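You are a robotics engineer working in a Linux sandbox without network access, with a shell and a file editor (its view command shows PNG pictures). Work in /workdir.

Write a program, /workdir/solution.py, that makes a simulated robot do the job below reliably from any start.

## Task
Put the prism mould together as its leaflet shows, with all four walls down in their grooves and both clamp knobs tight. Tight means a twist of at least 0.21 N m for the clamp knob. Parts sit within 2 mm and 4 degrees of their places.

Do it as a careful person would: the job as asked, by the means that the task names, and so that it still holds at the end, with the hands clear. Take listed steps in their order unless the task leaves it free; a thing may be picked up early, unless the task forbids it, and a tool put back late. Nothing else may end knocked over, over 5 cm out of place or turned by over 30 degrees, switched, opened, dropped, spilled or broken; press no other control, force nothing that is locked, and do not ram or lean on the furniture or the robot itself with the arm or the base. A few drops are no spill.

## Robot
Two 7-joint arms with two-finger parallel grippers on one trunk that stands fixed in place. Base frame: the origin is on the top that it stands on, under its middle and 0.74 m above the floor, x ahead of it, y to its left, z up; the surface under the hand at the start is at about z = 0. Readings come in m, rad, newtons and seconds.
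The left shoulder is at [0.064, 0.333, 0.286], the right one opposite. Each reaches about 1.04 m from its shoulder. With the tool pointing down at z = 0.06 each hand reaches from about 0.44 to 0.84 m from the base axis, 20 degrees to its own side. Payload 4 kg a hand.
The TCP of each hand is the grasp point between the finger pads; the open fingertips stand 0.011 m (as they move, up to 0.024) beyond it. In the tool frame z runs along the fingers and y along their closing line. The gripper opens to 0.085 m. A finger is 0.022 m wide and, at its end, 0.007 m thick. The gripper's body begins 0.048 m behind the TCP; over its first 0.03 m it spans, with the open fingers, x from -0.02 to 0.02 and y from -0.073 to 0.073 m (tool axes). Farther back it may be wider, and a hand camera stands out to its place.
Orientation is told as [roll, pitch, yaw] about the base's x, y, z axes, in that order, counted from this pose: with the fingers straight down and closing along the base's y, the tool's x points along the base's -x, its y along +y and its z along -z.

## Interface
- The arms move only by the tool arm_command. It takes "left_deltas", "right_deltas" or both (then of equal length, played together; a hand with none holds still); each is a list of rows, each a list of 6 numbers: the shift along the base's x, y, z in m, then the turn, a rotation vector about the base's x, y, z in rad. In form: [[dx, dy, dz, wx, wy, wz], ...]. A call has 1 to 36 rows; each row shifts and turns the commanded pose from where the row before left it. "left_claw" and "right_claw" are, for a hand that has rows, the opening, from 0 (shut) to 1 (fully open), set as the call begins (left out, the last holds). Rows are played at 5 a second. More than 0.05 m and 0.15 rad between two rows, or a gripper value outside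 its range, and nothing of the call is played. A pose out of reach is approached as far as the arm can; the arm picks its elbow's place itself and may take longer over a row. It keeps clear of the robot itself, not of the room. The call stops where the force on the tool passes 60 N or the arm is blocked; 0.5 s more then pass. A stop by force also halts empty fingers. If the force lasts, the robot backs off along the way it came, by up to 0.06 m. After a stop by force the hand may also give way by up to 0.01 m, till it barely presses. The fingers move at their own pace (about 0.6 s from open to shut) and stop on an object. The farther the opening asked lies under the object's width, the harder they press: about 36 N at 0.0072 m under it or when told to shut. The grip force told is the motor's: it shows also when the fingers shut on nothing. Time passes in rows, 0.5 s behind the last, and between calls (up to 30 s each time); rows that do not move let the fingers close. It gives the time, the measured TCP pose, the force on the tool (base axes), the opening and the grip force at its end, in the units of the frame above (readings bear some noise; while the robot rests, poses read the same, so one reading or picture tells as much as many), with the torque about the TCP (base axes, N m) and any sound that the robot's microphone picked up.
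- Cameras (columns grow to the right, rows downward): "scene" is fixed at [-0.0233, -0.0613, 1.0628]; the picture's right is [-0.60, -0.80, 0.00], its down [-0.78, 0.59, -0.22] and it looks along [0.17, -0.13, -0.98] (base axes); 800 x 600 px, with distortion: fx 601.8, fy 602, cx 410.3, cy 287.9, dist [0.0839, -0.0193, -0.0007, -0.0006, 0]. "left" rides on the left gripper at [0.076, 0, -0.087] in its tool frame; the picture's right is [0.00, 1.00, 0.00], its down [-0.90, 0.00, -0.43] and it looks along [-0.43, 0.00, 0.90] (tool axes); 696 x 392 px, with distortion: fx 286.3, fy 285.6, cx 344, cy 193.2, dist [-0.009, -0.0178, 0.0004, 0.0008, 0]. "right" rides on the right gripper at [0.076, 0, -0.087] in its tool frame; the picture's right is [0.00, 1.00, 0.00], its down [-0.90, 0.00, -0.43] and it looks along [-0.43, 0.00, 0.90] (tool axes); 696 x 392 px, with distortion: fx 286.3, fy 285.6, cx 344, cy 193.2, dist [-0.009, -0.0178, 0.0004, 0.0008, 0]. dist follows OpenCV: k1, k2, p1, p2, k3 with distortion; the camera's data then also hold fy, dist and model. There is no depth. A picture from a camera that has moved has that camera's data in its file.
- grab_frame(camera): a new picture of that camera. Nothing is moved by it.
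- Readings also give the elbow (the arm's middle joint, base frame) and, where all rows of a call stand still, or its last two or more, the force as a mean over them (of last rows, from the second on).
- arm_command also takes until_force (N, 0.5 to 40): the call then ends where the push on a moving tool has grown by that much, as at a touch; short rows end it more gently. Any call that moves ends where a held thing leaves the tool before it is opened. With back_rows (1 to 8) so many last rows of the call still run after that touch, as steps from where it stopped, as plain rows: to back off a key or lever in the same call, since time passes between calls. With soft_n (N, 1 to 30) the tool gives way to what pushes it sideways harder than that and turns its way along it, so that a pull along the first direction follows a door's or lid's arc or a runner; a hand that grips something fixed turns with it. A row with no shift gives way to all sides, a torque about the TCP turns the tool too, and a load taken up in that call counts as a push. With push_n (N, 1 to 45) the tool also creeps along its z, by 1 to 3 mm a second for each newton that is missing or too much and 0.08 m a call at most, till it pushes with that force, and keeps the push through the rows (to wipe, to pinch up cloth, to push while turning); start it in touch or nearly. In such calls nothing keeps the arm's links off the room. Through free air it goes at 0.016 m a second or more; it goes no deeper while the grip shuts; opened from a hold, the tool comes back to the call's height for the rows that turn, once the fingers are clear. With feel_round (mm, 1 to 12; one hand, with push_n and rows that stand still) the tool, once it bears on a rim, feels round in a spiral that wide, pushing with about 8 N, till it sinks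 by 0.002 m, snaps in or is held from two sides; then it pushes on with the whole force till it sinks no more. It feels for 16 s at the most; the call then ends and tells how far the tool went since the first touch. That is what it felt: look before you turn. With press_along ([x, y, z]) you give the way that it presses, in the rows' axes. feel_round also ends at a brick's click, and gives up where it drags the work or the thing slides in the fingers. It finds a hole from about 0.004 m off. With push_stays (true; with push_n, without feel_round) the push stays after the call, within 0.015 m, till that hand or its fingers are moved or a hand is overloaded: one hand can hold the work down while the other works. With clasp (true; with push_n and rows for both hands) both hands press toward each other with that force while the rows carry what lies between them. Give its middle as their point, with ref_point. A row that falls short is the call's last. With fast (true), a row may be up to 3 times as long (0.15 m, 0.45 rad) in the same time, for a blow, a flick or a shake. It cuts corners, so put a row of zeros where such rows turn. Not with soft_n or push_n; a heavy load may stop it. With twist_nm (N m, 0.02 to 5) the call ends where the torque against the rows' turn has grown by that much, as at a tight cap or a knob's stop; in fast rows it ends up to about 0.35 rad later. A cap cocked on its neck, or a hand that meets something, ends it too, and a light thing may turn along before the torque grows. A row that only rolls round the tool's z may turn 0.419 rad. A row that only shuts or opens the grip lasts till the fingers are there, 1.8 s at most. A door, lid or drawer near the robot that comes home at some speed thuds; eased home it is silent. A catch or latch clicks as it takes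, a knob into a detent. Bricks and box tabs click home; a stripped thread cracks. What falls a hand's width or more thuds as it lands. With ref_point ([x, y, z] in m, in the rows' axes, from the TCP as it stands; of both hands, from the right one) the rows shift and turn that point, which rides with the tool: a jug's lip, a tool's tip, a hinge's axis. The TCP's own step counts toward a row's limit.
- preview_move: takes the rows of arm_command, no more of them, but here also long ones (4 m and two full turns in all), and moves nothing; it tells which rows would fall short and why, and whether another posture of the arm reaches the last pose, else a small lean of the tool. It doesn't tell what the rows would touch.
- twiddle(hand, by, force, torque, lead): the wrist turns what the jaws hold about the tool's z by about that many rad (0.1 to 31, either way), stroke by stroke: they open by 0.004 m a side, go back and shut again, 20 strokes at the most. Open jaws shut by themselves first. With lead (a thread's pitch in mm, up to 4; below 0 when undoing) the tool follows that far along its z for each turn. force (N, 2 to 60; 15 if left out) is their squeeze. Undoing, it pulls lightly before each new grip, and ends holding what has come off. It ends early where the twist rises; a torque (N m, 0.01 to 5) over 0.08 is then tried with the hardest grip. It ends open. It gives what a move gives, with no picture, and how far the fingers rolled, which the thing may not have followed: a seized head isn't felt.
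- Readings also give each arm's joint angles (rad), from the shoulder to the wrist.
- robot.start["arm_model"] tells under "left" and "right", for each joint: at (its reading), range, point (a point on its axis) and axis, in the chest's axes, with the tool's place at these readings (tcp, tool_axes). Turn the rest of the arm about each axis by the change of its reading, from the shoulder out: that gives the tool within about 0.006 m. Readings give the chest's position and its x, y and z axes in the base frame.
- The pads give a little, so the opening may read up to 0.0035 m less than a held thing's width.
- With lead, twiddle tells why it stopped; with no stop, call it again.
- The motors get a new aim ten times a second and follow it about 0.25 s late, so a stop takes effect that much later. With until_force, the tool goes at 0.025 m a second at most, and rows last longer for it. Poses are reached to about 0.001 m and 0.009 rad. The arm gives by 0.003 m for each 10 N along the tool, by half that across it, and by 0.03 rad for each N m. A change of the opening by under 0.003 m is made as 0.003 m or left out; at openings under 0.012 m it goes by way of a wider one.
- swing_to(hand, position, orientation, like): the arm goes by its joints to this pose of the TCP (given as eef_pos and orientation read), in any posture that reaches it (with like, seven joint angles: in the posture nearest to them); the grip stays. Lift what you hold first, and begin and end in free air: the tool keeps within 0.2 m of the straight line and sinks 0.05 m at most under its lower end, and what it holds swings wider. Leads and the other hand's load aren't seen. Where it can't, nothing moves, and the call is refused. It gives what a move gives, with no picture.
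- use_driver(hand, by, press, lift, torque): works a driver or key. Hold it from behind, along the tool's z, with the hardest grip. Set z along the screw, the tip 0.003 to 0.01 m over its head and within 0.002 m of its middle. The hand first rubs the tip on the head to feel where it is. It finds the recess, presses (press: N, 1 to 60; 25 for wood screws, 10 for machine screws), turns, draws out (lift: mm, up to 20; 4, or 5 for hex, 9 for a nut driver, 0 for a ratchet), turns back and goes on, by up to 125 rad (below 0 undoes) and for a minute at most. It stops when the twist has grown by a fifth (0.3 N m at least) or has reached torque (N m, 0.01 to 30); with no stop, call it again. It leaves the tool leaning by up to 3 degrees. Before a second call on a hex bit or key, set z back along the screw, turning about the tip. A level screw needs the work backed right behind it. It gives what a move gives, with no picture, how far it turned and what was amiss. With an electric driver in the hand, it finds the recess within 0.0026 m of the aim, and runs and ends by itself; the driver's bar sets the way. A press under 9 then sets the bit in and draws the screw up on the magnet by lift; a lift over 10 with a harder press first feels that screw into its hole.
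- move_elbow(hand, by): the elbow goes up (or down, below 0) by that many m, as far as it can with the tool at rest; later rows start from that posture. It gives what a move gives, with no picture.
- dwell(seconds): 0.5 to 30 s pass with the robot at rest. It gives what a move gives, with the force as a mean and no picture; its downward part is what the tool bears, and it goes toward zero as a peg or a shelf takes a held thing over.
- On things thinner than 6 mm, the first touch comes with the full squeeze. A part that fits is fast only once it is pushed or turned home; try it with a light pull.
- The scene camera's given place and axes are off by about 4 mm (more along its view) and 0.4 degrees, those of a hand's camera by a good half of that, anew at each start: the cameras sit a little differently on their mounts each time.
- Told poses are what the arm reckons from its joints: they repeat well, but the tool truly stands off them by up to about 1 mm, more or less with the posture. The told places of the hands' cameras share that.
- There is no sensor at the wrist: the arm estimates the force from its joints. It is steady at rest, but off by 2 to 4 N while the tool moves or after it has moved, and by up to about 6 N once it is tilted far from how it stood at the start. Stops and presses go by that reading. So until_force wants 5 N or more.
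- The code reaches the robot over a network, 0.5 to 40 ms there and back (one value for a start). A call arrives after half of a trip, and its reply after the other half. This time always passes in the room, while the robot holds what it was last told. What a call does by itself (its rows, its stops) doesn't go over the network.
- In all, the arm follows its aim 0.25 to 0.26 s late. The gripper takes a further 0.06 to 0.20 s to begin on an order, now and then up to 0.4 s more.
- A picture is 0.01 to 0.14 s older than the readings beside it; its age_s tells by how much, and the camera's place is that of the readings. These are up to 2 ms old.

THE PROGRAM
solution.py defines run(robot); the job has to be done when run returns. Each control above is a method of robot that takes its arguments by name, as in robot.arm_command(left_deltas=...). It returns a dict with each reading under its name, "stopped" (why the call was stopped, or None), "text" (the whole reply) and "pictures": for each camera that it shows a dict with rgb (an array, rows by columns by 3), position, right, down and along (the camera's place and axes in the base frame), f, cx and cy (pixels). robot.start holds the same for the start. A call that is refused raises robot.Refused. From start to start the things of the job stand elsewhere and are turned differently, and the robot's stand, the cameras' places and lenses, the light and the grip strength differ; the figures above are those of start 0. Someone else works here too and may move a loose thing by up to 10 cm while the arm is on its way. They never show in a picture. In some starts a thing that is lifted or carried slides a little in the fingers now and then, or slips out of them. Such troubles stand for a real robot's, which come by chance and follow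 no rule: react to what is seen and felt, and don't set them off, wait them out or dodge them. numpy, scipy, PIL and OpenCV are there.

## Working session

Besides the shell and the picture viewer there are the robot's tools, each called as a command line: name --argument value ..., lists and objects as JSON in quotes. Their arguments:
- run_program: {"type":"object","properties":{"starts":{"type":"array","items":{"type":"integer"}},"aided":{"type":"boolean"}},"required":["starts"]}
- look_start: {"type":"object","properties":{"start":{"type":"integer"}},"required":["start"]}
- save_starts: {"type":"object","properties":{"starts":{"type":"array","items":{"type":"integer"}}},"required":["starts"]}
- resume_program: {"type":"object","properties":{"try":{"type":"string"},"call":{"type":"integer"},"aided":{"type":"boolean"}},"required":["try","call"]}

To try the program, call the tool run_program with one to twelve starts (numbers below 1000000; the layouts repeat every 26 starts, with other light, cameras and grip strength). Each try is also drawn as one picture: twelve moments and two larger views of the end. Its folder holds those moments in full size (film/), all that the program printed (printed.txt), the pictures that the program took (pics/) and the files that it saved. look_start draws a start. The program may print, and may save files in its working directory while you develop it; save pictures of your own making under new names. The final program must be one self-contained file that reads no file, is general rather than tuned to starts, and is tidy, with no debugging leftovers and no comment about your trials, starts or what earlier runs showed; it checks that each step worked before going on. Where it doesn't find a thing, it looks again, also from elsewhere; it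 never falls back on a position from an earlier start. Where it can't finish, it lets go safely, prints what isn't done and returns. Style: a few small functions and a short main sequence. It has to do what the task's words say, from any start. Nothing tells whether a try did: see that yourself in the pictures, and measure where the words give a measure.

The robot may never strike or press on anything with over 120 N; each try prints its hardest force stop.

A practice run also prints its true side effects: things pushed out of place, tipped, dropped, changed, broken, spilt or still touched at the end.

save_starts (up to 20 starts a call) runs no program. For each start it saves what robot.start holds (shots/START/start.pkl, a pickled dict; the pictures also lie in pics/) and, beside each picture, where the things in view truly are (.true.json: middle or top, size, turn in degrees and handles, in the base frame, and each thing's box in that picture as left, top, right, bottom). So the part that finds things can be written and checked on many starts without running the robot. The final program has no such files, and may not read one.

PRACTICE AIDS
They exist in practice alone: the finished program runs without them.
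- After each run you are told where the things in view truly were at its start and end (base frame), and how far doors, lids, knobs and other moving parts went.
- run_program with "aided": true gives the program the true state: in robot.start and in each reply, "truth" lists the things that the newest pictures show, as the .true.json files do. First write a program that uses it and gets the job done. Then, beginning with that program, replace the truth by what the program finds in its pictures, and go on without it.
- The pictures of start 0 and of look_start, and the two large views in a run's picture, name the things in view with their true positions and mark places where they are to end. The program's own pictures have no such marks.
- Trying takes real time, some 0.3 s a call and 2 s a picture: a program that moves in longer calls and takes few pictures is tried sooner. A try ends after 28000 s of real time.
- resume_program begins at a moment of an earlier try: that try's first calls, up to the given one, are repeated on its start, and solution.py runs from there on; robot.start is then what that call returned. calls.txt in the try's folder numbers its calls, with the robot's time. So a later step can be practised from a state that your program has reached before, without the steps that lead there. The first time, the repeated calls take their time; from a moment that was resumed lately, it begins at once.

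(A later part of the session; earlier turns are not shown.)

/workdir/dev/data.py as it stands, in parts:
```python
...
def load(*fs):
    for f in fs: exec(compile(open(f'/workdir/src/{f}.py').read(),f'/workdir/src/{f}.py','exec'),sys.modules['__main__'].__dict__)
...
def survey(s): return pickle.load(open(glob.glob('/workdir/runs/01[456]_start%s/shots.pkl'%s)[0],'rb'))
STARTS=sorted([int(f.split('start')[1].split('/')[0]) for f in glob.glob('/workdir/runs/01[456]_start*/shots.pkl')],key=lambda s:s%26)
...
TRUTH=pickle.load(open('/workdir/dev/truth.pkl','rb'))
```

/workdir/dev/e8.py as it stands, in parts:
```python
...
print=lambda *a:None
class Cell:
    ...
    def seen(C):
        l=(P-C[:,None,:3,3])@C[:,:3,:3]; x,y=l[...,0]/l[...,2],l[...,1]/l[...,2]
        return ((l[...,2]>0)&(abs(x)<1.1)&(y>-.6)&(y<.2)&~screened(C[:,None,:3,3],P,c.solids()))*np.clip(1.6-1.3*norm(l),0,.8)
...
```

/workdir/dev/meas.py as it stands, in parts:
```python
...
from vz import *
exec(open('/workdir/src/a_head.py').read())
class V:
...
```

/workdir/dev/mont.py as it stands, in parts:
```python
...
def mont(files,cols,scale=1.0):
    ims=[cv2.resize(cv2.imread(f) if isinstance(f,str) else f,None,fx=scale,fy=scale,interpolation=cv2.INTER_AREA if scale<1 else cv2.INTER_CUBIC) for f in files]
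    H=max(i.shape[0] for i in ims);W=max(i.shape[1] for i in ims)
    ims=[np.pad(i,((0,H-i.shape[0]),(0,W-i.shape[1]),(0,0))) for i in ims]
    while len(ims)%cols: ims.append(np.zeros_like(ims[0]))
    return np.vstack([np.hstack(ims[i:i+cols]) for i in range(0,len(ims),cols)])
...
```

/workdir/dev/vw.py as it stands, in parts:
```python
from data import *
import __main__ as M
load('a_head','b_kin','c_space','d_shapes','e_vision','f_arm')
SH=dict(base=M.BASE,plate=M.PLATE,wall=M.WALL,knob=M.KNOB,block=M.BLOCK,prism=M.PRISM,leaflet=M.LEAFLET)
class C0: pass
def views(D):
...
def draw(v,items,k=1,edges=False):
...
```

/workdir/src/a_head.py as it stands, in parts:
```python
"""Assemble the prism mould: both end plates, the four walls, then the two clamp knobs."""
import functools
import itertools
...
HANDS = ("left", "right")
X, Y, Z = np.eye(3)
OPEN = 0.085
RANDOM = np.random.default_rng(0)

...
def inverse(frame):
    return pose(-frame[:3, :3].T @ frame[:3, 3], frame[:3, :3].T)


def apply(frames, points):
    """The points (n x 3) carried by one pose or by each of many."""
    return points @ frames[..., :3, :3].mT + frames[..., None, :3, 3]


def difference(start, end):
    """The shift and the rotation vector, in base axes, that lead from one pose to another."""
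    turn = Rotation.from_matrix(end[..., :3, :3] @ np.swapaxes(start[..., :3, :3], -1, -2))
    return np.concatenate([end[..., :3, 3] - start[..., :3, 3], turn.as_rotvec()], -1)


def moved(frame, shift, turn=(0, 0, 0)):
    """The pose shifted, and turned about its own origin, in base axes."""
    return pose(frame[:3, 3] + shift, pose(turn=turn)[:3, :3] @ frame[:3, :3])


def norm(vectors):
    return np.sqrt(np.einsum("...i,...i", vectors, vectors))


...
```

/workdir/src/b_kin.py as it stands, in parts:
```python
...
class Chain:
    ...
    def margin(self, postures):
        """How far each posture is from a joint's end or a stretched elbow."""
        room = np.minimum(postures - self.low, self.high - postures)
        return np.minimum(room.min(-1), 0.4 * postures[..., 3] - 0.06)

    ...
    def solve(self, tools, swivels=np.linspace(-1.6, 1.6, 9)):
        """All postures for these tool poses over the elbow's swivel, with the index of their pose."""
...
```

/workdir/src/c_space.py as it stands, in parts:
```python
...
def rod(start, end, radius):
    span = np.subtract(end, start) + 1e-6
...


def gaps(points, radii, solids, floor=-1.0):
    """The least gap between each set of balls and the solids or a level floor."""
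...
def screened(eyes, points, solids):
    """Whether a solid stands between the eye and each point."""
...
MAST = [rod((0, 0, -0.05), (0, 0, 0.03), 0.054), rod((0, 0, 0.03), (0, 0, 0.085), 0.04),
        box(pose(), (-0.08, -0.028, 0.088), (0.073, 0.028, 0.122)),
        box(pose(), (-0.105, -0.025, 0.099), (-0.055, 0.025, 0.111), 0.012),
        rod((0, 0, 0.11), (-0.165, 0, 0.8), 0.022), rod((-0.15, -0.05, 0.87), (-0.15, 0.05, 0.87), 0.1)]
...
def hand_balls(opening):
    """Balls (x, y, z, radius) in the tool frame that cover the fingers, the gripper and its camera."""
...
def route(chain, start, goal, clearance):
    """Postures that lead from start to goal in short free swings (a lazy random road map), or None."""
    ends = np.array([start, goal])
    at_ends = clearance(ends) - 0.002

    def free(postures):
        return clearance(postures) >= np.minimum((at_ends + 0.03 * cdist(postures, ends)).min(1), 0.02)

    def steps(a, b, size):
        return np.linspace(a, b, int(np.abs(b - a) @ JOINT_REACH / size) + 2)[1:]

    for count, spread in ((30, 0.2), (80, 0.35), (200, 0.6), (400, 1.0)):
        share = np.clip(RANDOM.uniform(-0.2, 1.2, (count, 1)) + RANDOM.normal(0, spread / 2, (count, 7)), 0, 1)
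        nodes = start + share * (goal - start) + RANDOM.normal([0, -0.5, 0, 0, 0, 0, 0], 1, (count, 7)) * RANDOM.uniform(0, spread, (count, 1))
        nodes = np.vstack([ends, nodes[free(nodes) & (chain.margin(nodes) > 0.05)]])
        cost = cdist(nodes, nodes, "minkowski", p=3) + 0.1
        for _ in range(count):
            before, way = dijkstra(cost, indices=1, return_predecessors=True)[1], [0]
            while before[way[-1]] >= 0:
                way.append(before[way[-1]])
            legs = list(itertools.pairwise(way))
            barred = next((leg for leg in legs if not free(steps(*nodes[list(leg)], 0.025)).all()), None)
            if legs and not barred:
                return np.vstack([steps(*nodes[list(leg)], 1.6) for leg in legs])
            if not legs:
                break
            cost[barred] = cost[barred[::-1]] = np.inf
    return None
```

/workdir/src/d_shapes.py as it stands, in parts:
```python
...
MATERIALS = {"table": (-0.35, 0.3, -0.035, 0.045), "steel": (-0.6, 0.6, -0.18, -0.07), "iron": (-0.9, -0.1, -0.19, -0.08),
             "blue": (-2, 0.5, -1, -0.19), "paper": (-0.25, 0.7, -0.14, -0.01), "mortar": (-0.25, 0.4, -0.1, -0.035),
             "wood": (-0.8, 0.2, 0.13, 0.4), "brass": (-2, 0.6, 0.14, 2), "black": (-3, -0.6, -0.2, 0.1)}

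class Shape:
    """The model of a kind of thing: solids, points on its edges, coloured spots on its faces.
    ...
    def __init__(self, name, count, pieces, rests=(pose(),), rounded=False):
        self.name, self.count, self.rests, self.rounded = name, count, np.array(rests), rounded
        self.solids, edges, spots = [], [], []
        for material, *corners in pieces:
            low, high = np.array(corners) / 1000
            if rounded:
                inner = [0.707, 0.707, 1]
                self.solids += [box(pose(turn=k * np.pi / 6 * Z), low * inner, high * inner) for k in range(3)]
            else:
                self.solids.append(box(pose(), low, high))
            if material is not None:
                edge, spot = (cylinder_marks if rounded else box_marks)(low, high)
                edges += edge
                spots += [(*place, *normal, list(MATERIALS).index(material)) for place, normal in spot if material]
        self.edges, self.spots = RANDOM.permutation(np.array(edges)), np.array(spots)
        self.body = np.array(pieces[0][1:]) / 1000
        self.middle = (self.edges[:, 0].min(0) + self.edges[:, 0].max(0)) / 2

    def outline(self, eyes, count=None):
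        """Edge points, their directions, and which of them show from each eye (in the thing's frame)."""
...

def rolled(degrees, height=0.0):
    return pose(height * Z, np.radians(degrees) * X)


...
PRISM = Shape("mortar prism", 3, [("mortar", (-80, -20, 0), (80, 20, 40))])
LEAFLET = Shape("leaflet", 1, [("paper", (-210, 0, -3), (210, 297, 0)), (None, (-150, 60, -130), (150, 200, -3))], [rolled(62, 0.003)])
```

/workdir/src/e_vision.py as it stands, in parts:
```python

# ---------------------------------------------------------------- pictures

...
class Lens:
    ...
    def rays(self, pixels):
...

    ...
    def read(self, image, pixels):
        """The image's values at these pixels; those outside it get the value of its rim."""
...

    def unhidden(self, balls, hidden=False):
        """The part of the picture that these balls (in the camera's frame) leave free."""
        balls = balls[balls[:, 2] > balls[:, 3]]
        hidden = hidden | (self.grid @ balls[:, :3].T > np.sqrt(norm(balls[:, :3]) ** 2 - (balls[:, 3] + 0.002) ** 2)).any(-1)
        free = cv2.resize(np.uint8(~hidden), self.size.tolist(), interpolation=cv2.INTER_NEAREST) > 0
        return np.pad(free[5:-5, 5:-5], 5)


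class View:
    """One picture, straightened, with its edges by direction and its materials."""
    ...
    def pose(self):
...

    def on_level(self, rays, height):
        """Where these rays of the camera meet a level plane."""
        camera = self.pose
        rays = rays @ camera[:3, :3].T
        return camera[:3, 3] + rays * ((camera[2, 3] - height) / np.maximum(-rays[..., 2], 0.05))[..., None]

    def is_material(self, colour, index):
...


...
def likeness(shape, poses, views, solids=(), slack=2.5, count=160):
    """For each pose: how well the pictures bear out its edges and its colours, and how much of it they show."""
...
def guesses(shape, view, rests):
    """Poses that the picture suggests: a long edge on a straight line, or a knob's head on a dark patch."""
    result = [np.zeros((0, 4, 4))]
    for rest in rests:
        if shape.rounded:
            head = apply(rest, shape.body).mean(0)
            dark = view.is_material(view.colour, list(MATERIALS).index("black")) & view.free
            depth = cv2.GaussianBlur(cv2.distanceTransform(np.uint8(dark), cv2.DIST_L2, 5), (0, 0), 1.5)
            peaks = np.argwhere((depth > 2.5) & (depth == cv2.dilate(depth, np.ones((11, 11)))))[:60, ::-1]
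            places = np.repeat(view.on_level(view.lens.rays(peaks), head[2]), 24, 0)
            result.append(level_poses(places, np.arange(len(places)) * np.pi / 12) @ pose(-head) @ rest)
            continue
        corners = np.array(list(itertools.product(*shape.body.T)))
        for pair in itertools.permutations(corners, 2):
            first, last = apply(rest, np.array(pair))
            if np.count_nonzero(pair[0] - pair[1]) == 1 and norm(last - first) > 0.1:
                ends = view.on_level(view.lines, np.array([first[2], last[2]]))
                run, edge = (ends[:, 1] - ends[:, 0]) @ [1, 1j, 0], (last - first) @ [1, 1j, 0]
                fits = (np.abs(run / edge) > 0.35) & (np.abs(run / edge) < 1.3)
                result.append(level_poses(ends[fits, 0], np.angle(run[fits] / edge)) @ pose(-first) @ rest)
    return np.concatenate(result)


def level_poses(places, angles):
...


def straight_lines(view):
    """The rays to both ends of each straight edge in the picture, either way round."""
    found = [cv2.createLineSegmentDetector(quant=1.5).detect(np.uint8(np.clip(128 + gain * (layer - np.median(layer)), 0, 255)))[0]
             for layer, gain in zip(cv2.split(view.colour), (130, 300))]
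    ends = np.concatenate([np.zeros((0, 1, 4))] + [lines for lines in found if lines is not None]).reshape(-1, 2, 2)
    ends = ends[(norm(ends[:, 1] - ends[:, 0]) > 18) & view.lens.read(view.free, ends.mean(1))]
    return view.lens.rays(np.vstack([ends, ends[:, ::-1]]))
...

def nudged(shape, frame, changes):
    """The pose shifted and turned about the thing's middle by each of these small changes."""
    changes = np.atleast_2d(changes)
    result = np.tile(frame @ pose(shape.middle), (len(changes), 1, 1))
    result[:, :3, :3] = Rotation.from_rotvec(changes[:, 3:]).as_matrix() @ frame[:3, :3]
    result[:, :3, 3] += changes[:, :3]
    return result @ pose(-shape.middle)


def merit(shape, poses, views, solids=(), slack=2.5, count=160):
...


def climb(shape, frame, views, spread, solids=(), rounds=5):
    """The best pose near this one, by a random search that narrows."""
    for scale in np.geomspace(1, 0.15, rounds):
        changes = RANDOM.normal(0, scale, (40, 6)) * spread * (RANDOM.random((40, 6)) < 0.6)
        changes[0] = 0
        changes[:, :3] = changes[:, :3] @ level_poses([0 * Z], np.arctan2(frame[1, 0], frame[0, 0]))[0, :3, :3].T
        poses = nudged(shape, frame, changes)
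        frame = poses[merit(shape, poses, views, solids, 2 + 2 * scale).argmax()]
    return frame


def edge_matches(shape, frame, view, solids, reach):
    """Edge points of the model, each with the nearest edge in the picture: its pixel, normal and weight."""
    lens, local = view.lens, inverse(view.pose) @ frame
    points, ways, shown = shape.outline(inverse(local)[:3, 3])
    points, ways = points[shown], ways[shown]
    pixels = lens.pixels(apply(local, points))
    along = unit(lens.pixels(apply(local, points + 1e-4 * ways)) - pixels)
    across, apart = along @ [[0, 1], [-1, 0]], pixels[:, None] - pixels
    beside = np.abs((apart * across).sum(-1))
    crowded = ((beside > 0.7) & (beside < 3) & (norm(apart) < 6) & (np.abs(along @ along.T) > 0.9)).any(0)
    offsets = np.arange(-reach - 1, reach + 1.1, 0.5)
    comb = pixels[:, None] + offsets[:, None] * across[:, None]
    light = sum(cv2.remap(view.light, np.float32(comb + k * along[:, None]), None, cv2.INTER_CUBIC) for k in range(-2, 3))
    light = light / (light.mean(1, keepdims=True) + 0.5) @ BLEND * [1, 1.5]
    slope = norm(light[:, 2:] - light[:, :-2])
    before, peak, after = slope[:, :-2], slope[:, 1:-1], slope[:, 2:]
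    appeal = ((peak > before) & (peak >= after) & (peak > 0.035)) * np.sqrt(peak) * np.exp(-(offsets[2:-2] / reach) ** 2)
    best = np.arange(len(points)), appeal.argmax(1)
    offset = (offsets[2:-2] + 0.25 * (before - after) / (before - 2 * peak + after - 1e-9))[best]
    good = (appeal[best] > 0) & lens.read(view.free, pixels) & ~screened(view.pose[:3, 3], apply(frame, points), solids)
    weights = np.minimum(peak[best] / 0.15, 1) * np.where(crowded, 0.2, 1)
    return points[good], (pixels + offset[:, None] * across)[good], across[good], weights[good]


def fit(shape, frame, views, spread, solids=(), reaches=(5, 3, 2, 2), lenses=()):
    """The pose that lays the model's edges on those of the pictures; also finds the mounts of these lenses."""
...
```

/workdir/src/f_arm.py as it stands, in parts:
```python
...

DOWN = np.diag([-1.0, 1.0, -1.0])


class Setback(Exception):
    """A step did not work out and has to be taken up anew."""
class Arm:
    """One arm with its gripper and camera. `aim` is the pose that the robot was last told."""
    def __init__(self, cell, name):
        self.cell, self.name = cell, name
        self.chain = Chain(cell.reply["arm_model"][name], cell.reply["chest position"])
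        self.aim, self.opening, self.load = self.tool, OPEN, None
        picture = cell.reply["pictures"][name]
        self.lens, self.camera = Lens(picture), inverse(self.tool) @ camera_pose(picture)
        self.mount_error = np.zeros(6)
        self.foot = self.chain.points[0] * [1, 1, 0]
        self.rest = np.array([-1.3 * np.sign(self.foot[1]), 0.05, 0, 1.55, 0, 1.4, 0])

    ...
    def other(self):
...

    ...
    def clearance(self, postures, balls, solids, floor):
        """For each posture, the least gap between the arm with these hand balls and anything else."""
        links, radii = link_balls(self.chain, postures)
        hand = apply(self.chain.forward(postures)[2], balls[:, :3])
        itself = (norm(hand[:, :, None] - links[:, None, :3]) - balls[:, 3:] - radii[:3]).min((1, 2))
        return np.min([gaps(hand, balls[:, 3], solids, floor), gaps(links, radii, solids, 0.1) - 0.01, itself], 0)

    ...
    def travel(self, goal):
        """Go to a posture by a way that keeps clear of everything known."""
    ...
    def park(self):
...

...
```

```bash
cd /workdir; df -h . | tail -1; du -sh runs; ls runs/015_start31/pics | head -12; cat runs/015_start31/pics/001_right.json | head -c 600
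python3 - <<'E'
p='/workdir/src/d_shapes.py'; s=open(p).read()
s=s.replace('"wood": (-0.8','"print": (-1.2, 0.6, -0.17, -0.02), "wood": (-0.8').replace('Shape("leaflet", 1, [("paper"','Shape("leaflet", 1, [("print"')
a=s.index('def rolled'); 
s=s[:a]+'''class Part(Shape):
    """A shape that is handled, with the ways to hold it and the turns that leave it the same.

    A hold is (width, roll about x, place between the pads in mm, tilts about the closing line, cost).
    The first is the one to fit it with, up to a tilt of `lean`. It goes home from `depth` above its seat.
    """

    def __init__(self, *shape, holds, turns, depth, lean, rounded=False):
        super().__init__(*shape, rounded)
        self.turns, self.depth = pose(self.middle) @ np.array(turns) @ pose(-self.middle), depth
        self.outer = np.vstack([self.edges[:50, 0], list(itertools.product(*self.body.T))[:8 * (not rounded)] or np.zeros((0, 3))])
        grasps = []
        for number, (width, roll, place, tilts, cost) in enumerate(holds):
            for tilt, offset, flip in itertools.product(tilts, [0] if rounded else [0, -20, 20, -40, 40], (0, np.pi)):
                tool = (pose((place + offset * X) / 1000) @ rolled(roll) @ pose(turn=np.radians(tilt) * Y)
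                        @ pose(0.013 * Z, DOWN) @ pose(turn=flip * Z))
                if gaps(apply(tool, hand_balls(width + 0.008)[:, :3]), hand_balls(0)[:, 3], self.solids) > 0:
                    grasps.append((tool, width, cost + (offset / 18) ** 2, number == 0 and abs(tilt) <= lean and abs(offset) <= 20))
        self.grasps, self.widths, self.costs, self.fitting = (np.array(column) for column in zip(*grasps))
        self.hands = np.array([hand_balls(width + JAW_PLAY) for width in self.widths])


def rolled(degrees, height=0.0):
    return pose(height * Z, np.radians(degrees) * X)


TILTS = (0, -12, 12, -25, 25, -38, 38, -50, 50)
BASE = Shape("base", 1, [("iron", (-130, -100, 0), (130, 100, 10)), ("paper", (-45, -98, 5), (45, -86, 10.3)),
                         *((None, (x - r, y - r, 10), (x + r, y + r, top))
                           for x in (-105, 105) for y, r, top in ((0, 4, 27), (-33, 3, 20), (33, 3, 20)))])
PLATE = Part("end plate", 2, [("blue", (-88, -22, 0), (88, -14, 40)), ("blue", (-45, -14, 0), (45, 14, 6)),
                              *(("", (max(x - 19.5, -88), -25, 0), (min(x + 19.5, 88), -21.7, 39.8)) for x in range(-100, 101, 50))],
             [pose(), rolled(90, 0.025), rolled(-129.5, 0.0146), rolled(180, 0.04)],
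             holds=[(0.011, 0, (0, -19.5, 25), TILTS, 0), (0.04, 90, (0, -23, 20), TILTS, 1),
                    (0.04, -90, (0, -12, 20), TILTS[:3], 1), (0.006, -90, (0, 3, 3), TILTS, 1), (0.039, 180, (0, -5.5, 3), TILTS, 1)],
             turns=[pose()], depth=0.017, lean=38)
WALL = Part("wall", 4, [("steel", (-82.5, -5, 0), (82.5, 5, 40))], [pose(), rolled(90, 0.005)],
            holds=[(0.01, 0, (0, 0, 27), TILTS, 0), (0.04, 90, (0, -8.5, 20), [0], 1)],
            turns=[pose(turn=np.pi * axis) for axis in (0 * Z, Z, X, Y)], depth=0.04, lean=38)
KNOB = Part("clamp knob", 2, [("black", (-15.5, -15.5, 46), (15.5, 15.5, 62)), ("brass", (-8, -8, 0), (8, 8, 47))],
            [pose(), rolled(81, 0.008), rolled(180, 0.062), rolled(66, 0.008), rolled(100, 0.025)],
            holds=[(0.031, 0, (0, 0, 55), (0, 4, 8, 20, 32, 44, 56, 68, 80, 95, 110, 125, 140), 0),
                   (0.016, 0, (0, 0, 24), (60, 72, 84), 0.5)],
            turns=[pose(turn=k * np.pi / 12 * Z) for k in range(24)], depth=0.011, lean=8, rounded=True)
BLOCK = Shape("peg block", 1, [("wood", (-65, -25, 0), (65, 25, 12)), *((None, (x - 4, -4, 12), (x + 4, 4, 26)) for x in (-35, 35))])
PRISM = Shape("mortar prism", 3, [("mortar", (-80, -20, 0), (80, 20, 40))])
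LEAFLET = Shape("leaflet", 1, [("print", (-210, 0, -3), (210, 297, 0)), (None, (-150, 60, -130), (150, 200, -3))], [rolled(62, 0.003)])
SHAPES = LEAFLET, BASE, PLATE, WALL, KNOB, BLOCK, PRISM


class Thing:
    """One thing, where it was last seen."""

    def __init__(self, shape, place):
        self.shape, self.pose, self.fitted = shape, place, False

    @property
    def middle(self):
        return apply(self.pose, self.shape.middle)[0]

    @property
    def solids(self):
        return [np.c_[solid[:, :4] @ inverse(self.pose), solid[:, 4:]] for solid in self.shape.solids]
'''
open(p,'w').write(s)
p='/workdir/src/a_head.py'; s=open(p).read()
s=s.replace('OPEN = 0.085\n','DOWN = np.diag([-1.0, 1.0, -1.0])\nOPEN, JAW_PLAY = 0.085, 0.02\n')
open(p,'w').write(s)
p='/workdir/src/c_space.py'; s=open(p).read()
a=s.index('        nodes = start + share'); b=s.index('        nodes = np.vstack([ends')
s=s[:a]+'''        nodes = start + share * (goal - start)
        nodes[:, 1:4] += RANDOM.uniform(0, min(2 * spread, 1), (count, 1)) * ([0, 0, 1.3] - nodes[:, 1:4])
        nodes += RANDOM.normal([0, -0.5, 0, 0, 0, 0, 0], 1, (count, 7)) * RANDOM.uniform(0, spread, (count, 1))
'''+s[b:]
s=s.replace("((30, 0.2), (80, 0.35), (200, 0.6), (400, 1.0))","((60, 0.2), (100, 0.35), (200, 0.6), (400, 1.0))")
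open(p,'w').write(s)
p='/workdir/src/e_vision.py'; s=open(p).read()
a=s.index('def climb'); b=s.index('def edge_matches'); s=s[:a]+s[b:]
a=s.index('def straight_lines'); b=s.index('def nudged'); s=s[:a]+s[b:]
s=s.replace('''    def on_level(self''','''    @functools.cached_property
    def lines(self):
        """The rays to both ends of each straight edge, either way round."""
        found = [cv2.createLineSegmentDetector(quant=1.5).detect(np.uint8(np.clip(128 + gain * (layer - np.median(layer)), 0, 255)))[0]
                 for layer, gain in zip(cv2.split(self.colour), (130, 300))]
        ends = np.concatenate([np.zeros((0, 1, 4))] + [lines for lines in found if lines is not None]).reshape(-1, 2, 2)
        ends = ends[(norm(ends[:, 1] - ends[:, 0]) > 18) & self.lens.read(self.free, ends.mean(1))]
        return self.lens.rays(np.vstack([ends, ends[:, ::-1]]))

    @functools.cached_property
    def dark_patches(self):
        """The rays to the middles of black patches with brass nearby."""
        dark, brass = (np.uint8(self.is_material(self.colour, list(MATERIALS).index(name)) & self.free) for name in ("black", "brass"))
        depth = cv2.GaussianBlur(cv2.distanceTransform(dark, cv2.DIST_L2, 5), (0, 0), 1.5)
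        peaks = np.argwhere((depth > 2.5) & (depth == cv2.dilate(depth, np.ones((11, 11)))))
        order = cv2.distanceTransform(1 - brass, cv2.DIST_L2, 3)[tuple(peaks.T)] / depth[tuple(peaks.T)]
        return self.lens.rays(peaks[order.argsort()[:25], ::-1])

    def on_level(self''')
a=s.index('            dark = view.is_material'); b=s.index('            result.append(level_poses(places, np.arange')
s=s[:a]+'            places = np.repeat(view.on_level(view.dark_patches, head[2]), 24, 0)\n'+s[b:]
s=s.replace('''        for pair in itertools.permutations(corners, 2):''','''        for pair in itertools.permutations(corners, 2):''')
open(p,'w').write(s)
p='/workdir/src/f_arm.py'; s=open(p).read()
s=s.replace('DOWN = np.diag([-1.0, 1.0, -1.0])\n\n\n','').replace('        self.mount_error = np.zeros(6)\n','')
s=s.replace('balls[:, :3])\n        itself','balls[..., :3])\n        itself').replace('- balls[:, 3:] - radii','- balls[..., 3:] - radii').replace('gaps(hand, balls[:, 3]','gaps(hand, balls[..., 3]')
open(p,'w').write(s)
E
cat > src/g_cell.py <<'E'


# ---------------------------------------------------------------- what is where

LEVEL = np.array([0.01, 0.01, 0, 0, 0, 0.15])
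ANYHOW = np.array([0.01, 0.01, 0.006, 0.15, 0.15, 0.15])
PITCH = 0.02
GROUND = np.stack(np.meshgrid(np.arange(-0.4, 1.1, PITCH), np.arange(-1.1, 1.1, PITCH), [0.0], indexing="ij"), -1)[:, :, 0]


def ground_value(layer, points):
    cell = np.clip(np.round((points - GROUND[0, 0])[..., :2] / PITCH).astype(int), 0, np.subtract(layer.shape, 1))
    return layer[cell[..., 0], cell[..., 1]]


class Cell:
    """The robot and all that it has seen. `views` are the pictures since anything last moved."""

    def __init__(self, robot):
        self.robot, self.reply = robot, robot.start
        self.arms = [Arm(self, name) for name in HANDS]
        self.things, self.views = [], []
        self.seen, self.bare = np.zeros((2, *GROUND.shape[:2]))
        self.body = MAST + [rod(arm.foot + low * Z, arm.foot + high * Z, radius) for arm in self.arms
                            for low, high, radius in ((0, 0.2, 0.047), (0.255, 0.286, 0.072))]
        for arm in self.arms:
            self.snap(arm, robot.start)

    def of(self, shape):
        return [thing for thing in self.things if thing.shape is shape]

    def solids(self, *but):
        return self.body + [solid for thing in self.things if thing not in but for solid in thing.solids]

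    def screens(self, *but):
        """The main solids of the things, which may hide others."""
        return [thing.solids[0] for thing in self.things + [arm.load.thing for arm in self.arms if arm.load] if thing not in but]

    @property
    def floor(self):
        """How high the hands travel: over the leaflet's height while it is not known where that stands."""
        return 0.055 if self.of(LEAFLET) else 0.28

    @property
    def table(self):
        """Which cells of the ground lie within the table's outline."""
        bare = cv2.morphologyEx(np.uint8(self.bare > 0.5 * self.seen + 0.03), cv2.MORPH_OPEN, np.ones((3, 3)))
        _, patches, stats, _ = cv2.connectedComponentsWithStats(bare)
        cells = np.argwhere((stats[patches, cv2.CC_STAT_AREA] > 40) & (bare > 0))
        return cv2.fillConvexPoly(0 * bare, cv2.convexHull(np.int32(cells[:, ::-1])), 1) if len(cells) else 0 * bare + 1

    def snap(self, arm, reply=None):
        picture = (reply or self.robot.grab_frame(camera=arm.name))["pictures"][arm.name]
        balls = hand_balls(arm.read("width"))
        balls[:, :3] = apply(inverse(arm.camera @ pose(*np.split(arm.lens.mount_error, 2))), balls[:, :3])
        view = View(picture, arm.lens, balls, self.body + arm.solids(arm.posture)[:2] + arm.other.solids(arm.other.posture))
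        local = apply(inverse(view.pose), GROUND)
        pixels = arm.lens.pixels(local)
        view.covers = arm.lens.read(view.free, pixels) * np.clip(2.1 - 2.5 * norm(local), 0, 1) * ~screened(view.pose[:3, 3], GROUND + 0.012 * Z, self.screens())
        self.seen += view.covers
        self.bare += view.covers * view.is_material(arm.lens.read(view.colour, pixels), list(MATERIALS).index("table"))
        self.views = self.views[-15:] + [view]
        return view

    def look(self, arm, points, distance, unlike=(), but=None):
        """Bring this hand's camera to where it sees most of the points, from a new side, and take a picture."""
        arm.other.park()
        count = 400
        turns = Rotation.from_rotvec(RANDOM.normal(0, 0.35, (count, 3)) * [1, 1, 0]) * Rotation.from_euler(
            "xz", np.c_[[np.pi - 0.2] * count, RANDOM.uniform(0, 2 * np.pi, count)])
        cameras = np.tile(np.eye(4), (count, 1, 1))
        cameras[:, :3, :3] = turns.as_matrix()
        cameras[:, :3, 3] = RANDOM.choice(points, count) - turns.apply([0, -0.2, 1]) * distance * RANDOM.uniform(0.95, 1.25, (count, 1))
        local = (points - cameras[:, None, :3, 3]) @ cameras[:, :3, :3]
        framed = (np.abs(local[..., :2] + [0, 0.22] * local[..., 2:]) < [1.1, 0.4] * local[..., 2:]).all(-1)
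        gain = (framed * ~screened(cameras[:, None, :3, 3], points, self.solids(but)) * np.minimum(1.2 * distance / norm(local), 1) ** 3).mean(1)
        for view in unlike:
            change = difference(view.pose, cameras)
            gain *= np.minimum(norm(change[:, :3]) / distance + 0.2, 1) * np.minimum(0.4 * norm(change[:, 3:]) + 0.2, 1)
        postures, index = arm.chain.solve(cameras @ inverse(arm.camera), np.array([-0.5, 0, 0.5]))
        gain = gain[index] / (8 + np.abs(postures - arm.posture).max(1)) * (arm.chain.margin(postures) > 0.1)
        gain *= arm.clearance(postures, arm.balls, arm.obstacles(), max(self.floor, 0.07)) > 0.025
        for best in np.argsort(-gain)[:20:5]:
            with contextlib.suppress(Setback):
                if gain[best] > 0:
                    arm.travel(postures[best])
                    return self.snap(arm)
        return self.snap(arm)

    def scan(self, arm, centre=None, radius=2.0):
        """Look at the least seen part of the table on this arm's side, or of a patch of it."""
        need = cv2.dilate(self.table, np.ones((5, 5))) * np.exp(-2 * sum(view.covers for view in self.views))
        need = need * (norm(GROUND - arm.foot) < 0.9) * (gaps(GROUND[..., None, :], 0, self.body) > 0.01) + 1e-9
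        if centre is None:
            need *= np.where(norm(GROUND - arm.foot) < norm(GROUND - arm.other.foot) + 0.1, 1, 0.3)
        else:
            need *= np.exp(-(norm(GROUND - centre) / radius) ** 4)
        points = RANDOM.choice(GROUND.reshape(-1, 3), 150, p=need.ravel() / need.sum())
        return self.look(arm, points + 0.02 * Z, min(0.15 + radius, 0.44), [] if centre is None else self.views[-2:])

    def detect(self, shapes, fallen=False):
        """Add the things of these kinds that the fresh pictures show and that are not known yet."""
        table, screens, found = cv2.dilate(self.table, np.ones((3, 3))), self.screens(), []
        for shape in shapes:
            lacking, poses = shape.count - len(self.of(shape)), []
            rests = shape.rests if fallen or shape.rounded else shape.rests[:1]
            rests = [pose(height * Z) @ rest for rest in rests for height in ((0, 0.01, 0.05) if fallen else (0,))]
            for view in self.views if lacking else ():
                tried = guesses(shape, view, rests)
                feet = apply(tried, np.outer(shape.body[:, 0], X))
                tried = tried[ground_value(table, feet).all(1) & (gaps(apply(tried, shape.core), 0, self.solids()) > 0)]
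                poses += list(tried[np.argsort(-merit(shape, tried, [view], screens, 3.5, 40))[:30]])
            poses = np.reshape(poses, (-1, 4, 4))
            promise = merit(shape, poses, self.views, screens, 3.5)
            for _ in range(2 * lacking + 2):
                if promise.max(initial=0) > 0.3:
                    best = poses[promise.argmax()]
                    promise[np.abs(apply(poses, shape.core).mean(1) - apply(best, shape.core).mean(0)).max(1) < 0.012] = 0
                    promise[norm(apply(poses, shape.core).mean(1) - apply(best, shape.core).mean(0)) < 0.04] *= 0.6
                    best = fit(shape, best, self.views, ANYHOW if fallen or shape.rounded else LEVEL, screens, (5, 3, 3))
                    edges, colours, shown = (value[0] for value in likeness(shape, best[None], self.views, screens))
                    found.append((edges * min(colours + 0.15, 1) * min(0.6 + 0.4 * shown, 1), Thing(shape, best)))
        for score, thing in sorted(found, key=lambda entry: -entry[0]):
            apart = gaps(apply(thing.pose, thing.shape.core), 0, self.solids()) > 0.001
            if score > 0.5 and apart and len(self.of(thing.shape)) < thing.shape.count:
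                thing.score = score
                self.things.append(thing)
E
python3 - <<'E'
p='/workdir/src/d_shapes.py'; s=open(p).read()
s=s.replace('''.max(0)) / 2
''','''.max(0)) / 2
        self.core = self.body.mean(0) + np.linspace(-0.45, 0.45, 19)[:, None] * np.ptp(self.body, axis=0) * (X - 1 * X * rounded + Z * rounded)
''')
open(p,'w').write(s)
E
sed -i 's/^import functools/import contextlib\nimport functools/' src/a_head.py
cat > dev/t10.py <<'E'
from vw import *
load('g_cell')
def cellof(D):
    S=D['shots'][:-1]; r=C0(); r.start=dict(D['start'],pictures={s['hand']:s['pic'] for s in S})
    sn=Cell.snap; Cell.snap=lambda *a:None; c=Cell(r); Cell.snap=sn
    for s in S: c.reply=s['reply']; c.snap(c.arms[HANDS.index(s['hand'])],dict(pictures={s['hand']:s['pic']}))
    return c
KN={v:k for k,v in SH.items()}
if __name__=='__main__' and len(sys.argv)>1:
  R={}
  for s in STARTS[int(sys.argv[1])::2]:
    t=time.time(); c=cellof(survey(s)); c.detect(SHAPES[:2]); c.detect(SHAPES[2:]); msg=[]; left=list(TRUTH[s%26]); es=[]
    for th in c.things:
        k=KN[th.shape]; e=[(norm((th.middle-(T2[:3,3] if k in('knob','leaflet') else Thing(th.shape,T2).middle))[:2]) if k2==k else 9) for k2,T2 in left]+[9]
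        if min(e)<(.04 if k=='leaflet' else .012):
            k2,T2=left.pop(np.argmin(e)); es.append(th.score)
            if k in('base','plate') and norm(difference(T2,th.pose)[3:])>.1: msg.append('TURNED '+k)
        elif k!='prism': msg.append('false %s %.2f %s %.3f'%(k,th.score,th.middle.round(2),min(e)))
    print(s,round(time.time()-t),'low %.2f'%min(es),msg,[(k,T[:2,3].round(2).tolist(),ground_value(c.seen,T[:3,3]).round(1).item()) for k,T in left],flush=True)
    R[s]=[(KN[t.shape],t.pose) for t in c.things],c.seen,c.bare
  pickle.dump(R,open(f'det{sys.argv[1]}.pkl','wb'))
E
cd dev; export OMP_NUM_THREADS=1; python3 t10.py 0 2>&1 | tail -20 & python3 t10.py 1 2>&1 | tail -20; wait
```

```text
/dev/vda        252G  2.1G   80G   3% /
587M	runs
000_left.json
000_left.png
000_right.json
000_right.png
000_scene.json
000_scene.png
008_right.json
008_right.png
011_right.json
011_right.png
014_right.json
014_right.png
1 5 low 0.59 ['false block 0.64 [ 0.01 -0.15  0.01] 9.000'] [('wall', [0.65, 0.21], 2.1), ('knob', [0.08, -0.23], 0.9)]
29 5 low 0.55 ['false wall 0.59 [ 0.1  -0.49  0.02] 0.945'] [('wall', [0.49, 0.58], 1.5), ('wall', [0.33, 0.47], 2.8)]
31 4 low 0.52 [] [('leaflet', [0.62, -0.14], 1.5), ('prism', [0.65, 0.42], 1.5), ('prism', [0.65, 0.36], 1.4)]
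7 5 low 0.64 [] [('leaflet', [0.61, -0.08], 0.7)]
35 5 low 0.58 [] []
37 4 low 0.51 [] [('plate', [0.15, -0.15], 0.7), ('prism', [0.9, -0.35], 1.1)]
13 5 low 0.50 [] [('wall', [0.15, 0.28], 1.2), ('knob', [0.61, -0.35], 1.7), ('prism', [0.09, 0.54], 1.7), ('prism', [0.18, 0.46], 1.8)]
41 5 low 0.53 [] []
43 5 low 0.50 ['false wall 0.65 [-0.08  0.3   0.02] 0.791'] [('plate', [0.34, 0.02], 1.2), ('wall', [0.71, 0.26], 1.3), ('knob', [0.17, 0.12], 1.3), ('leaflet', [0.64, -0.33], 2.3)]
45 5 low 0.54 [] [('prism', [0.65, 0.52], 2.0)]
47 5 low 0.53 [] [('prism', [0.65, 0.26], 1.4), ('prism', [0.65, 0.32], 1.4)]
49 4 low 0.67 [] [('knob', [0.3, -0.68], 1.0), ('block', [0.3, -0.61], 1.1)]
0 5 low 0.52 [] []
28 5 low 0.55 [] [('prism', [0.65, 0.3], 1.4)]
30 5 low 0.68 [] [('plate', [0.37, -0.37], 1.9)]
32 5 low 0.60 ['false wall 0.60 [ 0.77 -0.29  0.02] 0.483'] [('wall', [0.43, 0.05], 1.3), ('knob', [0.36, -0.71], 0.8), ('knob', [0.4, -0.69], 1.5), ('block', [0.31, -0.65], 1.0), ('prism', [0.65, 0.26], 1.4), ('prism', [0.65, 0.32], 1.4)]
34 4 low 0.63 [] [('prism', [0.65, 0.62], 0.0)]
36 5 low 0.71 [] [('plate', [0.32, -0.22], 0.7), ('leaflet', [0.64, 0.03], 1.3)]
38 5 low 0.63 ['false leaflet 0.54 [-0.2  -0.24  0.13] 0.759'] [('wall', [0.4, 0.07], 2.2), ('leaflet', [0.53, -0.01], 1.7)]
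40 5 low 0.58 [] []
42 5 low 0.58 [] []
44 5 low 0.54 [] [('knob', [0.26, -0.74], 1.0), ('leaflet', [0.55, -0.3], 1.5)]
46 5 low 0.59 [] []
48 4 low 0.51 ['false wall 0.52 [0.93 0.38 0.02] 0.513'] [('plate', [0.05, -0.21], 0.8), ('wall', [0.86, -0.13], 0.2)]
51 5 low 0.51 [] [('wall', [0.45, 0.19], 1.3), ('wall', [0.24, 0.46], 2.3), ('wall', [0.09, 0.11], 0.9)]cat: runs/015_start31/pics/001_right.json: No such file or directory
```

```bash
cd /workdir/dev; cat > t11.py <<'E'
from vw import *
load('g_cell')
R={}
for i in (0,1): R.update(pickle.load(open(f'det{i}.pkl','rb')))
ims=[]
for s in [1,29,31,7,13,43,49,32,36,38,44,51]:
    th,seen,bare=R[s]; c=C0(); c.seen,c.bare=seen,bare; H=Cell.table.fget(c)
    im=np.dstack([H*150,255*bare/(seen+.03),np.minimum(seen*80,255)]).astype(np.uint8)[::-1,::-1].copy(); im=cv2.resize(im,None,fx=2.6,fy=2.6,interpolation=0); cv2.putText(im,str(s),(2,14),0,.5,(255,255,255)); ims.append(im)
cv2.imwrite('m1.png',mont(ims,4))
E
python3 t11.py
```

```text
(no output)
```

View /workdir/dev/m1.png

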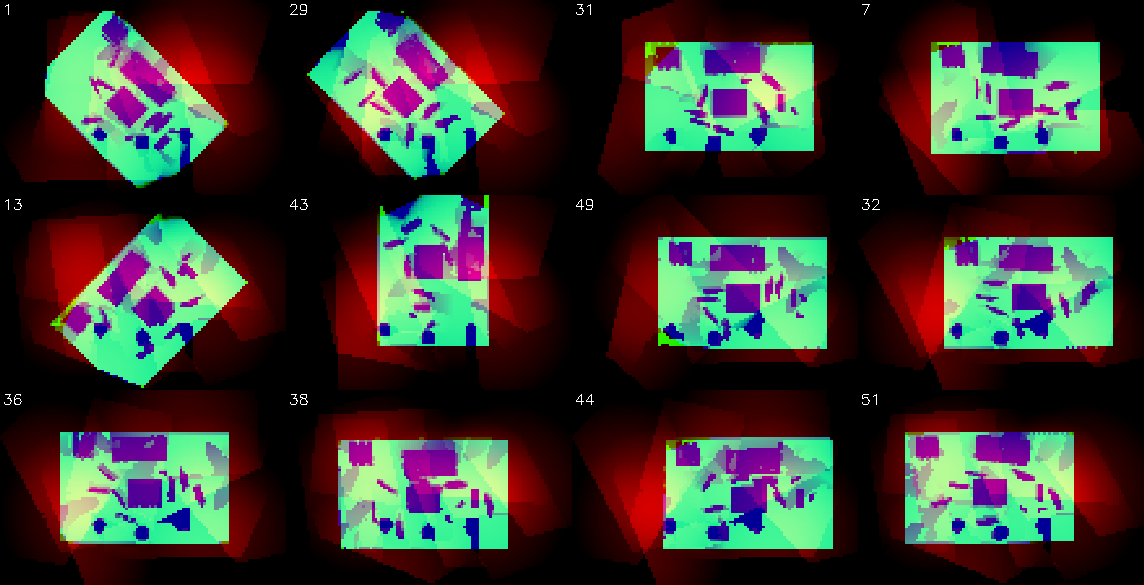

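```bash
cd /workdir/dev; sed -i "s/    for s in S: c.reply=s\['reply'\]; c.snap(c.arms\[HANDS.index(s\['hand'\])\],/    for s in S: c.reply=s['reply']; a=c.arms[HANDS.index(s['hand'])]; a.camera=inverse(a.tool)@camera_pose(s['pic']); c.snap(a,/" t10.py; export OMP_NUM_THREADS=1; python3 t10.py 0 2>&1 | tail -20 & python3 t10.py 1 2>&1 | tail -20; wait
```

```text
1 5 low 0.59 ['false block 0.64 [ 0.01 -0.15  0.01] 9.000', 'false wall 0.55 [0.23 0.22 0.02] 0.414'] [('wall', [0.65, 0.21], 1.5), ('knob', [0.08, -0.23], 0.9)]
29 5 low 0.51 ['false wall 0.58 [ 0.1  -0.48  0.02] 0.978'] [('wall', [0.33, 0.47], 2.8)]
31 4 low 0.51 [] [('prism', [0.65, 0.42], 1.5)]
7 5 low 0.64 [] []
35 4 low 0.63 [] []
37 4 low 0.63 [] [('plate', [0.15, -0.15], 0.7), ('prism', [0.9, -0.35], 0.7)]
13 5 low 0.55 ['false wall 0.56 [-0.16  0.49  0.02] 0.369'] [('wall', [0.15, 0.28], 1.2)]
41 5 low 0.64 [] []
43 5 low 0.50 ['false wall 0.64 [-0.08  0.3   0.02] 0.791', 'false wall 0.61 [ 0.82 -0.32  0.02] 0.213'] [('wall', [0.71, 0.26], 1.3), ('wall', [0.79, -0.1], 1.2), ('knob', [0.17, 0.12], 1.3)]
45 5 low 0.61 [] []
47 5 low 0.69 [] []
49 4 low 0.58 [] []
0 4 low 0.53 [] []
28 5 low 0.56 [] []
30 5 low 0.71 ['false plate 0.50 [ 0.39 -0.38  0.02] 0.020'] [('plate', [0.37, -0.37], 1.9)]
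32 5 low 0.53 ['false wall 0.64 [0.42 0.04 0.02] 0.015'] [('wall', [0.43, 0.05], 1.0), ('knob', [0.4, -0.69], 1.3)]
34 4 low 0.67 [] []
36 5 low 0.60 [] [('plate', [0.32, -0.22], 0.7)]
38 5 low 0.58 [] []
40 5 low 0.70 [] []
42 4 low 0.58 [] []
44 4 low 0.63 [] [('knob', [0.26, -0.74], 1.0)]
46 5 low 0.63 [] []
48 4 low 0.54 ['false wall 0.52 [0.93 0.38 0.02] 0.513'] [('plate', [0.05, -0.21], 0.8), ('wall', [0.86, -0.13], 0.1)]
51 5 low 0.57 ['false wall 0.52 [ 0.52 -0.13  0.02] 0.496'] [('wall', [0.09, 0.11], 0.9)]
```

```bash
cd /workdir/dev; cat > t13.py <<'E'
from vw import *
args=sys.argv[1:]; sys.argv=sys.argv[:1]; exec(open('t10.py').read())
ims=[]
for s,k,xy in eval(args[0]):
    c=cellof(survey(s)); c.detect(SHAPES[:2]); sh=SH[k]; sc=c.screens()
    T=min([T for k2,T in TRUTH[s%26] if k2==k],key=lambda T:norm(T[:2,3]-xy)); P=T[:3,3] if k=='knob' else Thing(sh,T).middle
    G=np.concatenate([guesses(sh,v,sh.rests if k=='knob' else sh.rests[:1]) for v in c.views]); d=norm(apply(G,sh.middle[None])[:,0]-P); G=G[d<.03]; d=d[d<.03]
    m=merit(sh,G,c.views,sc,3.5); F=fit(sh,G[m.argmax()],c.views,ANYHOW if k=='knob' else LEVEL,sc,(5,3,3))
    print(s,k,'true',np.ravel(likeness(sh,T[None],c.views,sc)).round(2),'guesses',len(G),'best %.2f d %.3f'%(m.max(),d[m.argmax()]),'fit',np.ravel(likeness(sh,F[None],c.views,sc)).round(2),norm(Thing(sh,F).middle-P).round(3))
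    w=[likeness(sh,F[None],[v],sc)[2][0] for v in c.views]
    for i in np.argsort(w)[::-1][:3]:
        v=c.views[i]; u=v.lens.pixels(apply(inverse(v.pose),P[None]))[0]*1.6; ims.append(cv2.getRectSubPix(draw(v,[(sh,F)],1.6),(230,200),tuple(u)))
cv2.imwrite('m1.png',mont(ims,6))
E
rm m1.png; python3 t13.py "[(1,'wall',[.65,.21]),(1,'knob',[.08,-.23]),(29,'wall',[.33,.47]),(37,'plate',[.15,-.15]),(13,'wall',[.15,.28]),(43,'wall',[.71,.26]),(43,'knob',[.17,.12]),(30,'plate',[.37,-.37]),(32,'knob',[.4,-.69]),(36,'plate',[.32,-.22]),(44,'knob',[.26,-.74]),(51,'wall',[.09,.11])]"
```

```text
1 wall true [0.54 0.78 1.8 ] guesses 182 best 0.72 d 0.006 fit [0.59 0.73 1.87] 0.007
1 knob true [0.2  0.02 1.1 ] guesses 74 best 0.39 d 0.009 fit [0.48 0.44 1.13] 0.009
29 wall true [0.63 0.66 2.9 ] guesses 198 best 0.66 d 0.007 fit [0.63 0.53 2.86] 0.008Traceback (most recent call last):
  File "/workdir/dev/t13.py", line 8, in <module>
    m=merit(sh,G,c.views,sc,3.5); F=fit(sh,G[m.argmax()],c.views,ANYHOW if k=='knob' else LEVEL,sc,(5,3,3))
                                             ~~~~~~~~^^
ValueError: attempt to get argmax of an empty sequence
```

View /workdir/dev/m1.png

```text
The path /workdir/dev/m1.png does not exist. Please provide a valid path.
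```

```bash
cd /workdir/dev; sed -i 's/^    m=merit(sh,G,c.views,sc,3.5)/    if not len(G): G=T[None]; d=[9]\n    m=merit(sh,G,c.views,sc,3.5)/' t13.py; python3 t13.py "[(1,'wall',[.65,.21]),(1,'knob',[.08,-.23]),(29,'wall',[.33,.47]),(37,'plate',[.15,-.15]),(13,'wall',[.15,.28]),(43,'wall',[.71,.26]),(43,'knob',[.17,.12]),(30,'plate',[.37,-.37]),(32,'knob',[.4,-.69]),(36,'plate',[.32,-.22]),(44,'knob',[.26,-.74]),(51,'wall',[.09,.11])]" | tail -9
```

```text
37 plate true [0.73 0.96 0.83] guesses 1 best 0.78 d 9.000 fit [0.73 0.96 0.83] 0.001
13 wall true [0.58 0.84 1.64] guesses 108 best 0.68 d 0.013 fit [0.64 0.59 1.64] 0.012
43 wall true [0.46 0.41 1.42] guesses 136 best 0.51 d 0.002 fit [0.49 0.46 1.41] 0.004
43 knob true [0.07 0.01 1.61] guesses 76 best 0.41 d 0.010 fit [0.56 0.69 1.48] 0.009
30 plate true [0.76 0.99 2.32] guesses 6 best 0.44 d 0.024 fit [0.52 0.81 2.32] 0.02
32 knob true [0.23 0.29 1.61] guesses 52 best 0.41 d 0.014 fit [0.54 0.72 1.11] 0.009
36 plate true [0.81 0.94 1.2 ] guesses 7 best 0.34 d 0.021 fit [0.41 0.84 1.13] 0.02
44 knob true [0.31 0.34 0.98] guesses 1 best 0.18 d 9.000 fit [0.33 0.34 0.92] 0.026
51 wall true [0.54 0.62 1.18] guesses 72 best 0.47 d 0.005 fit [0.66 0.49 1.18] 0.004
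```

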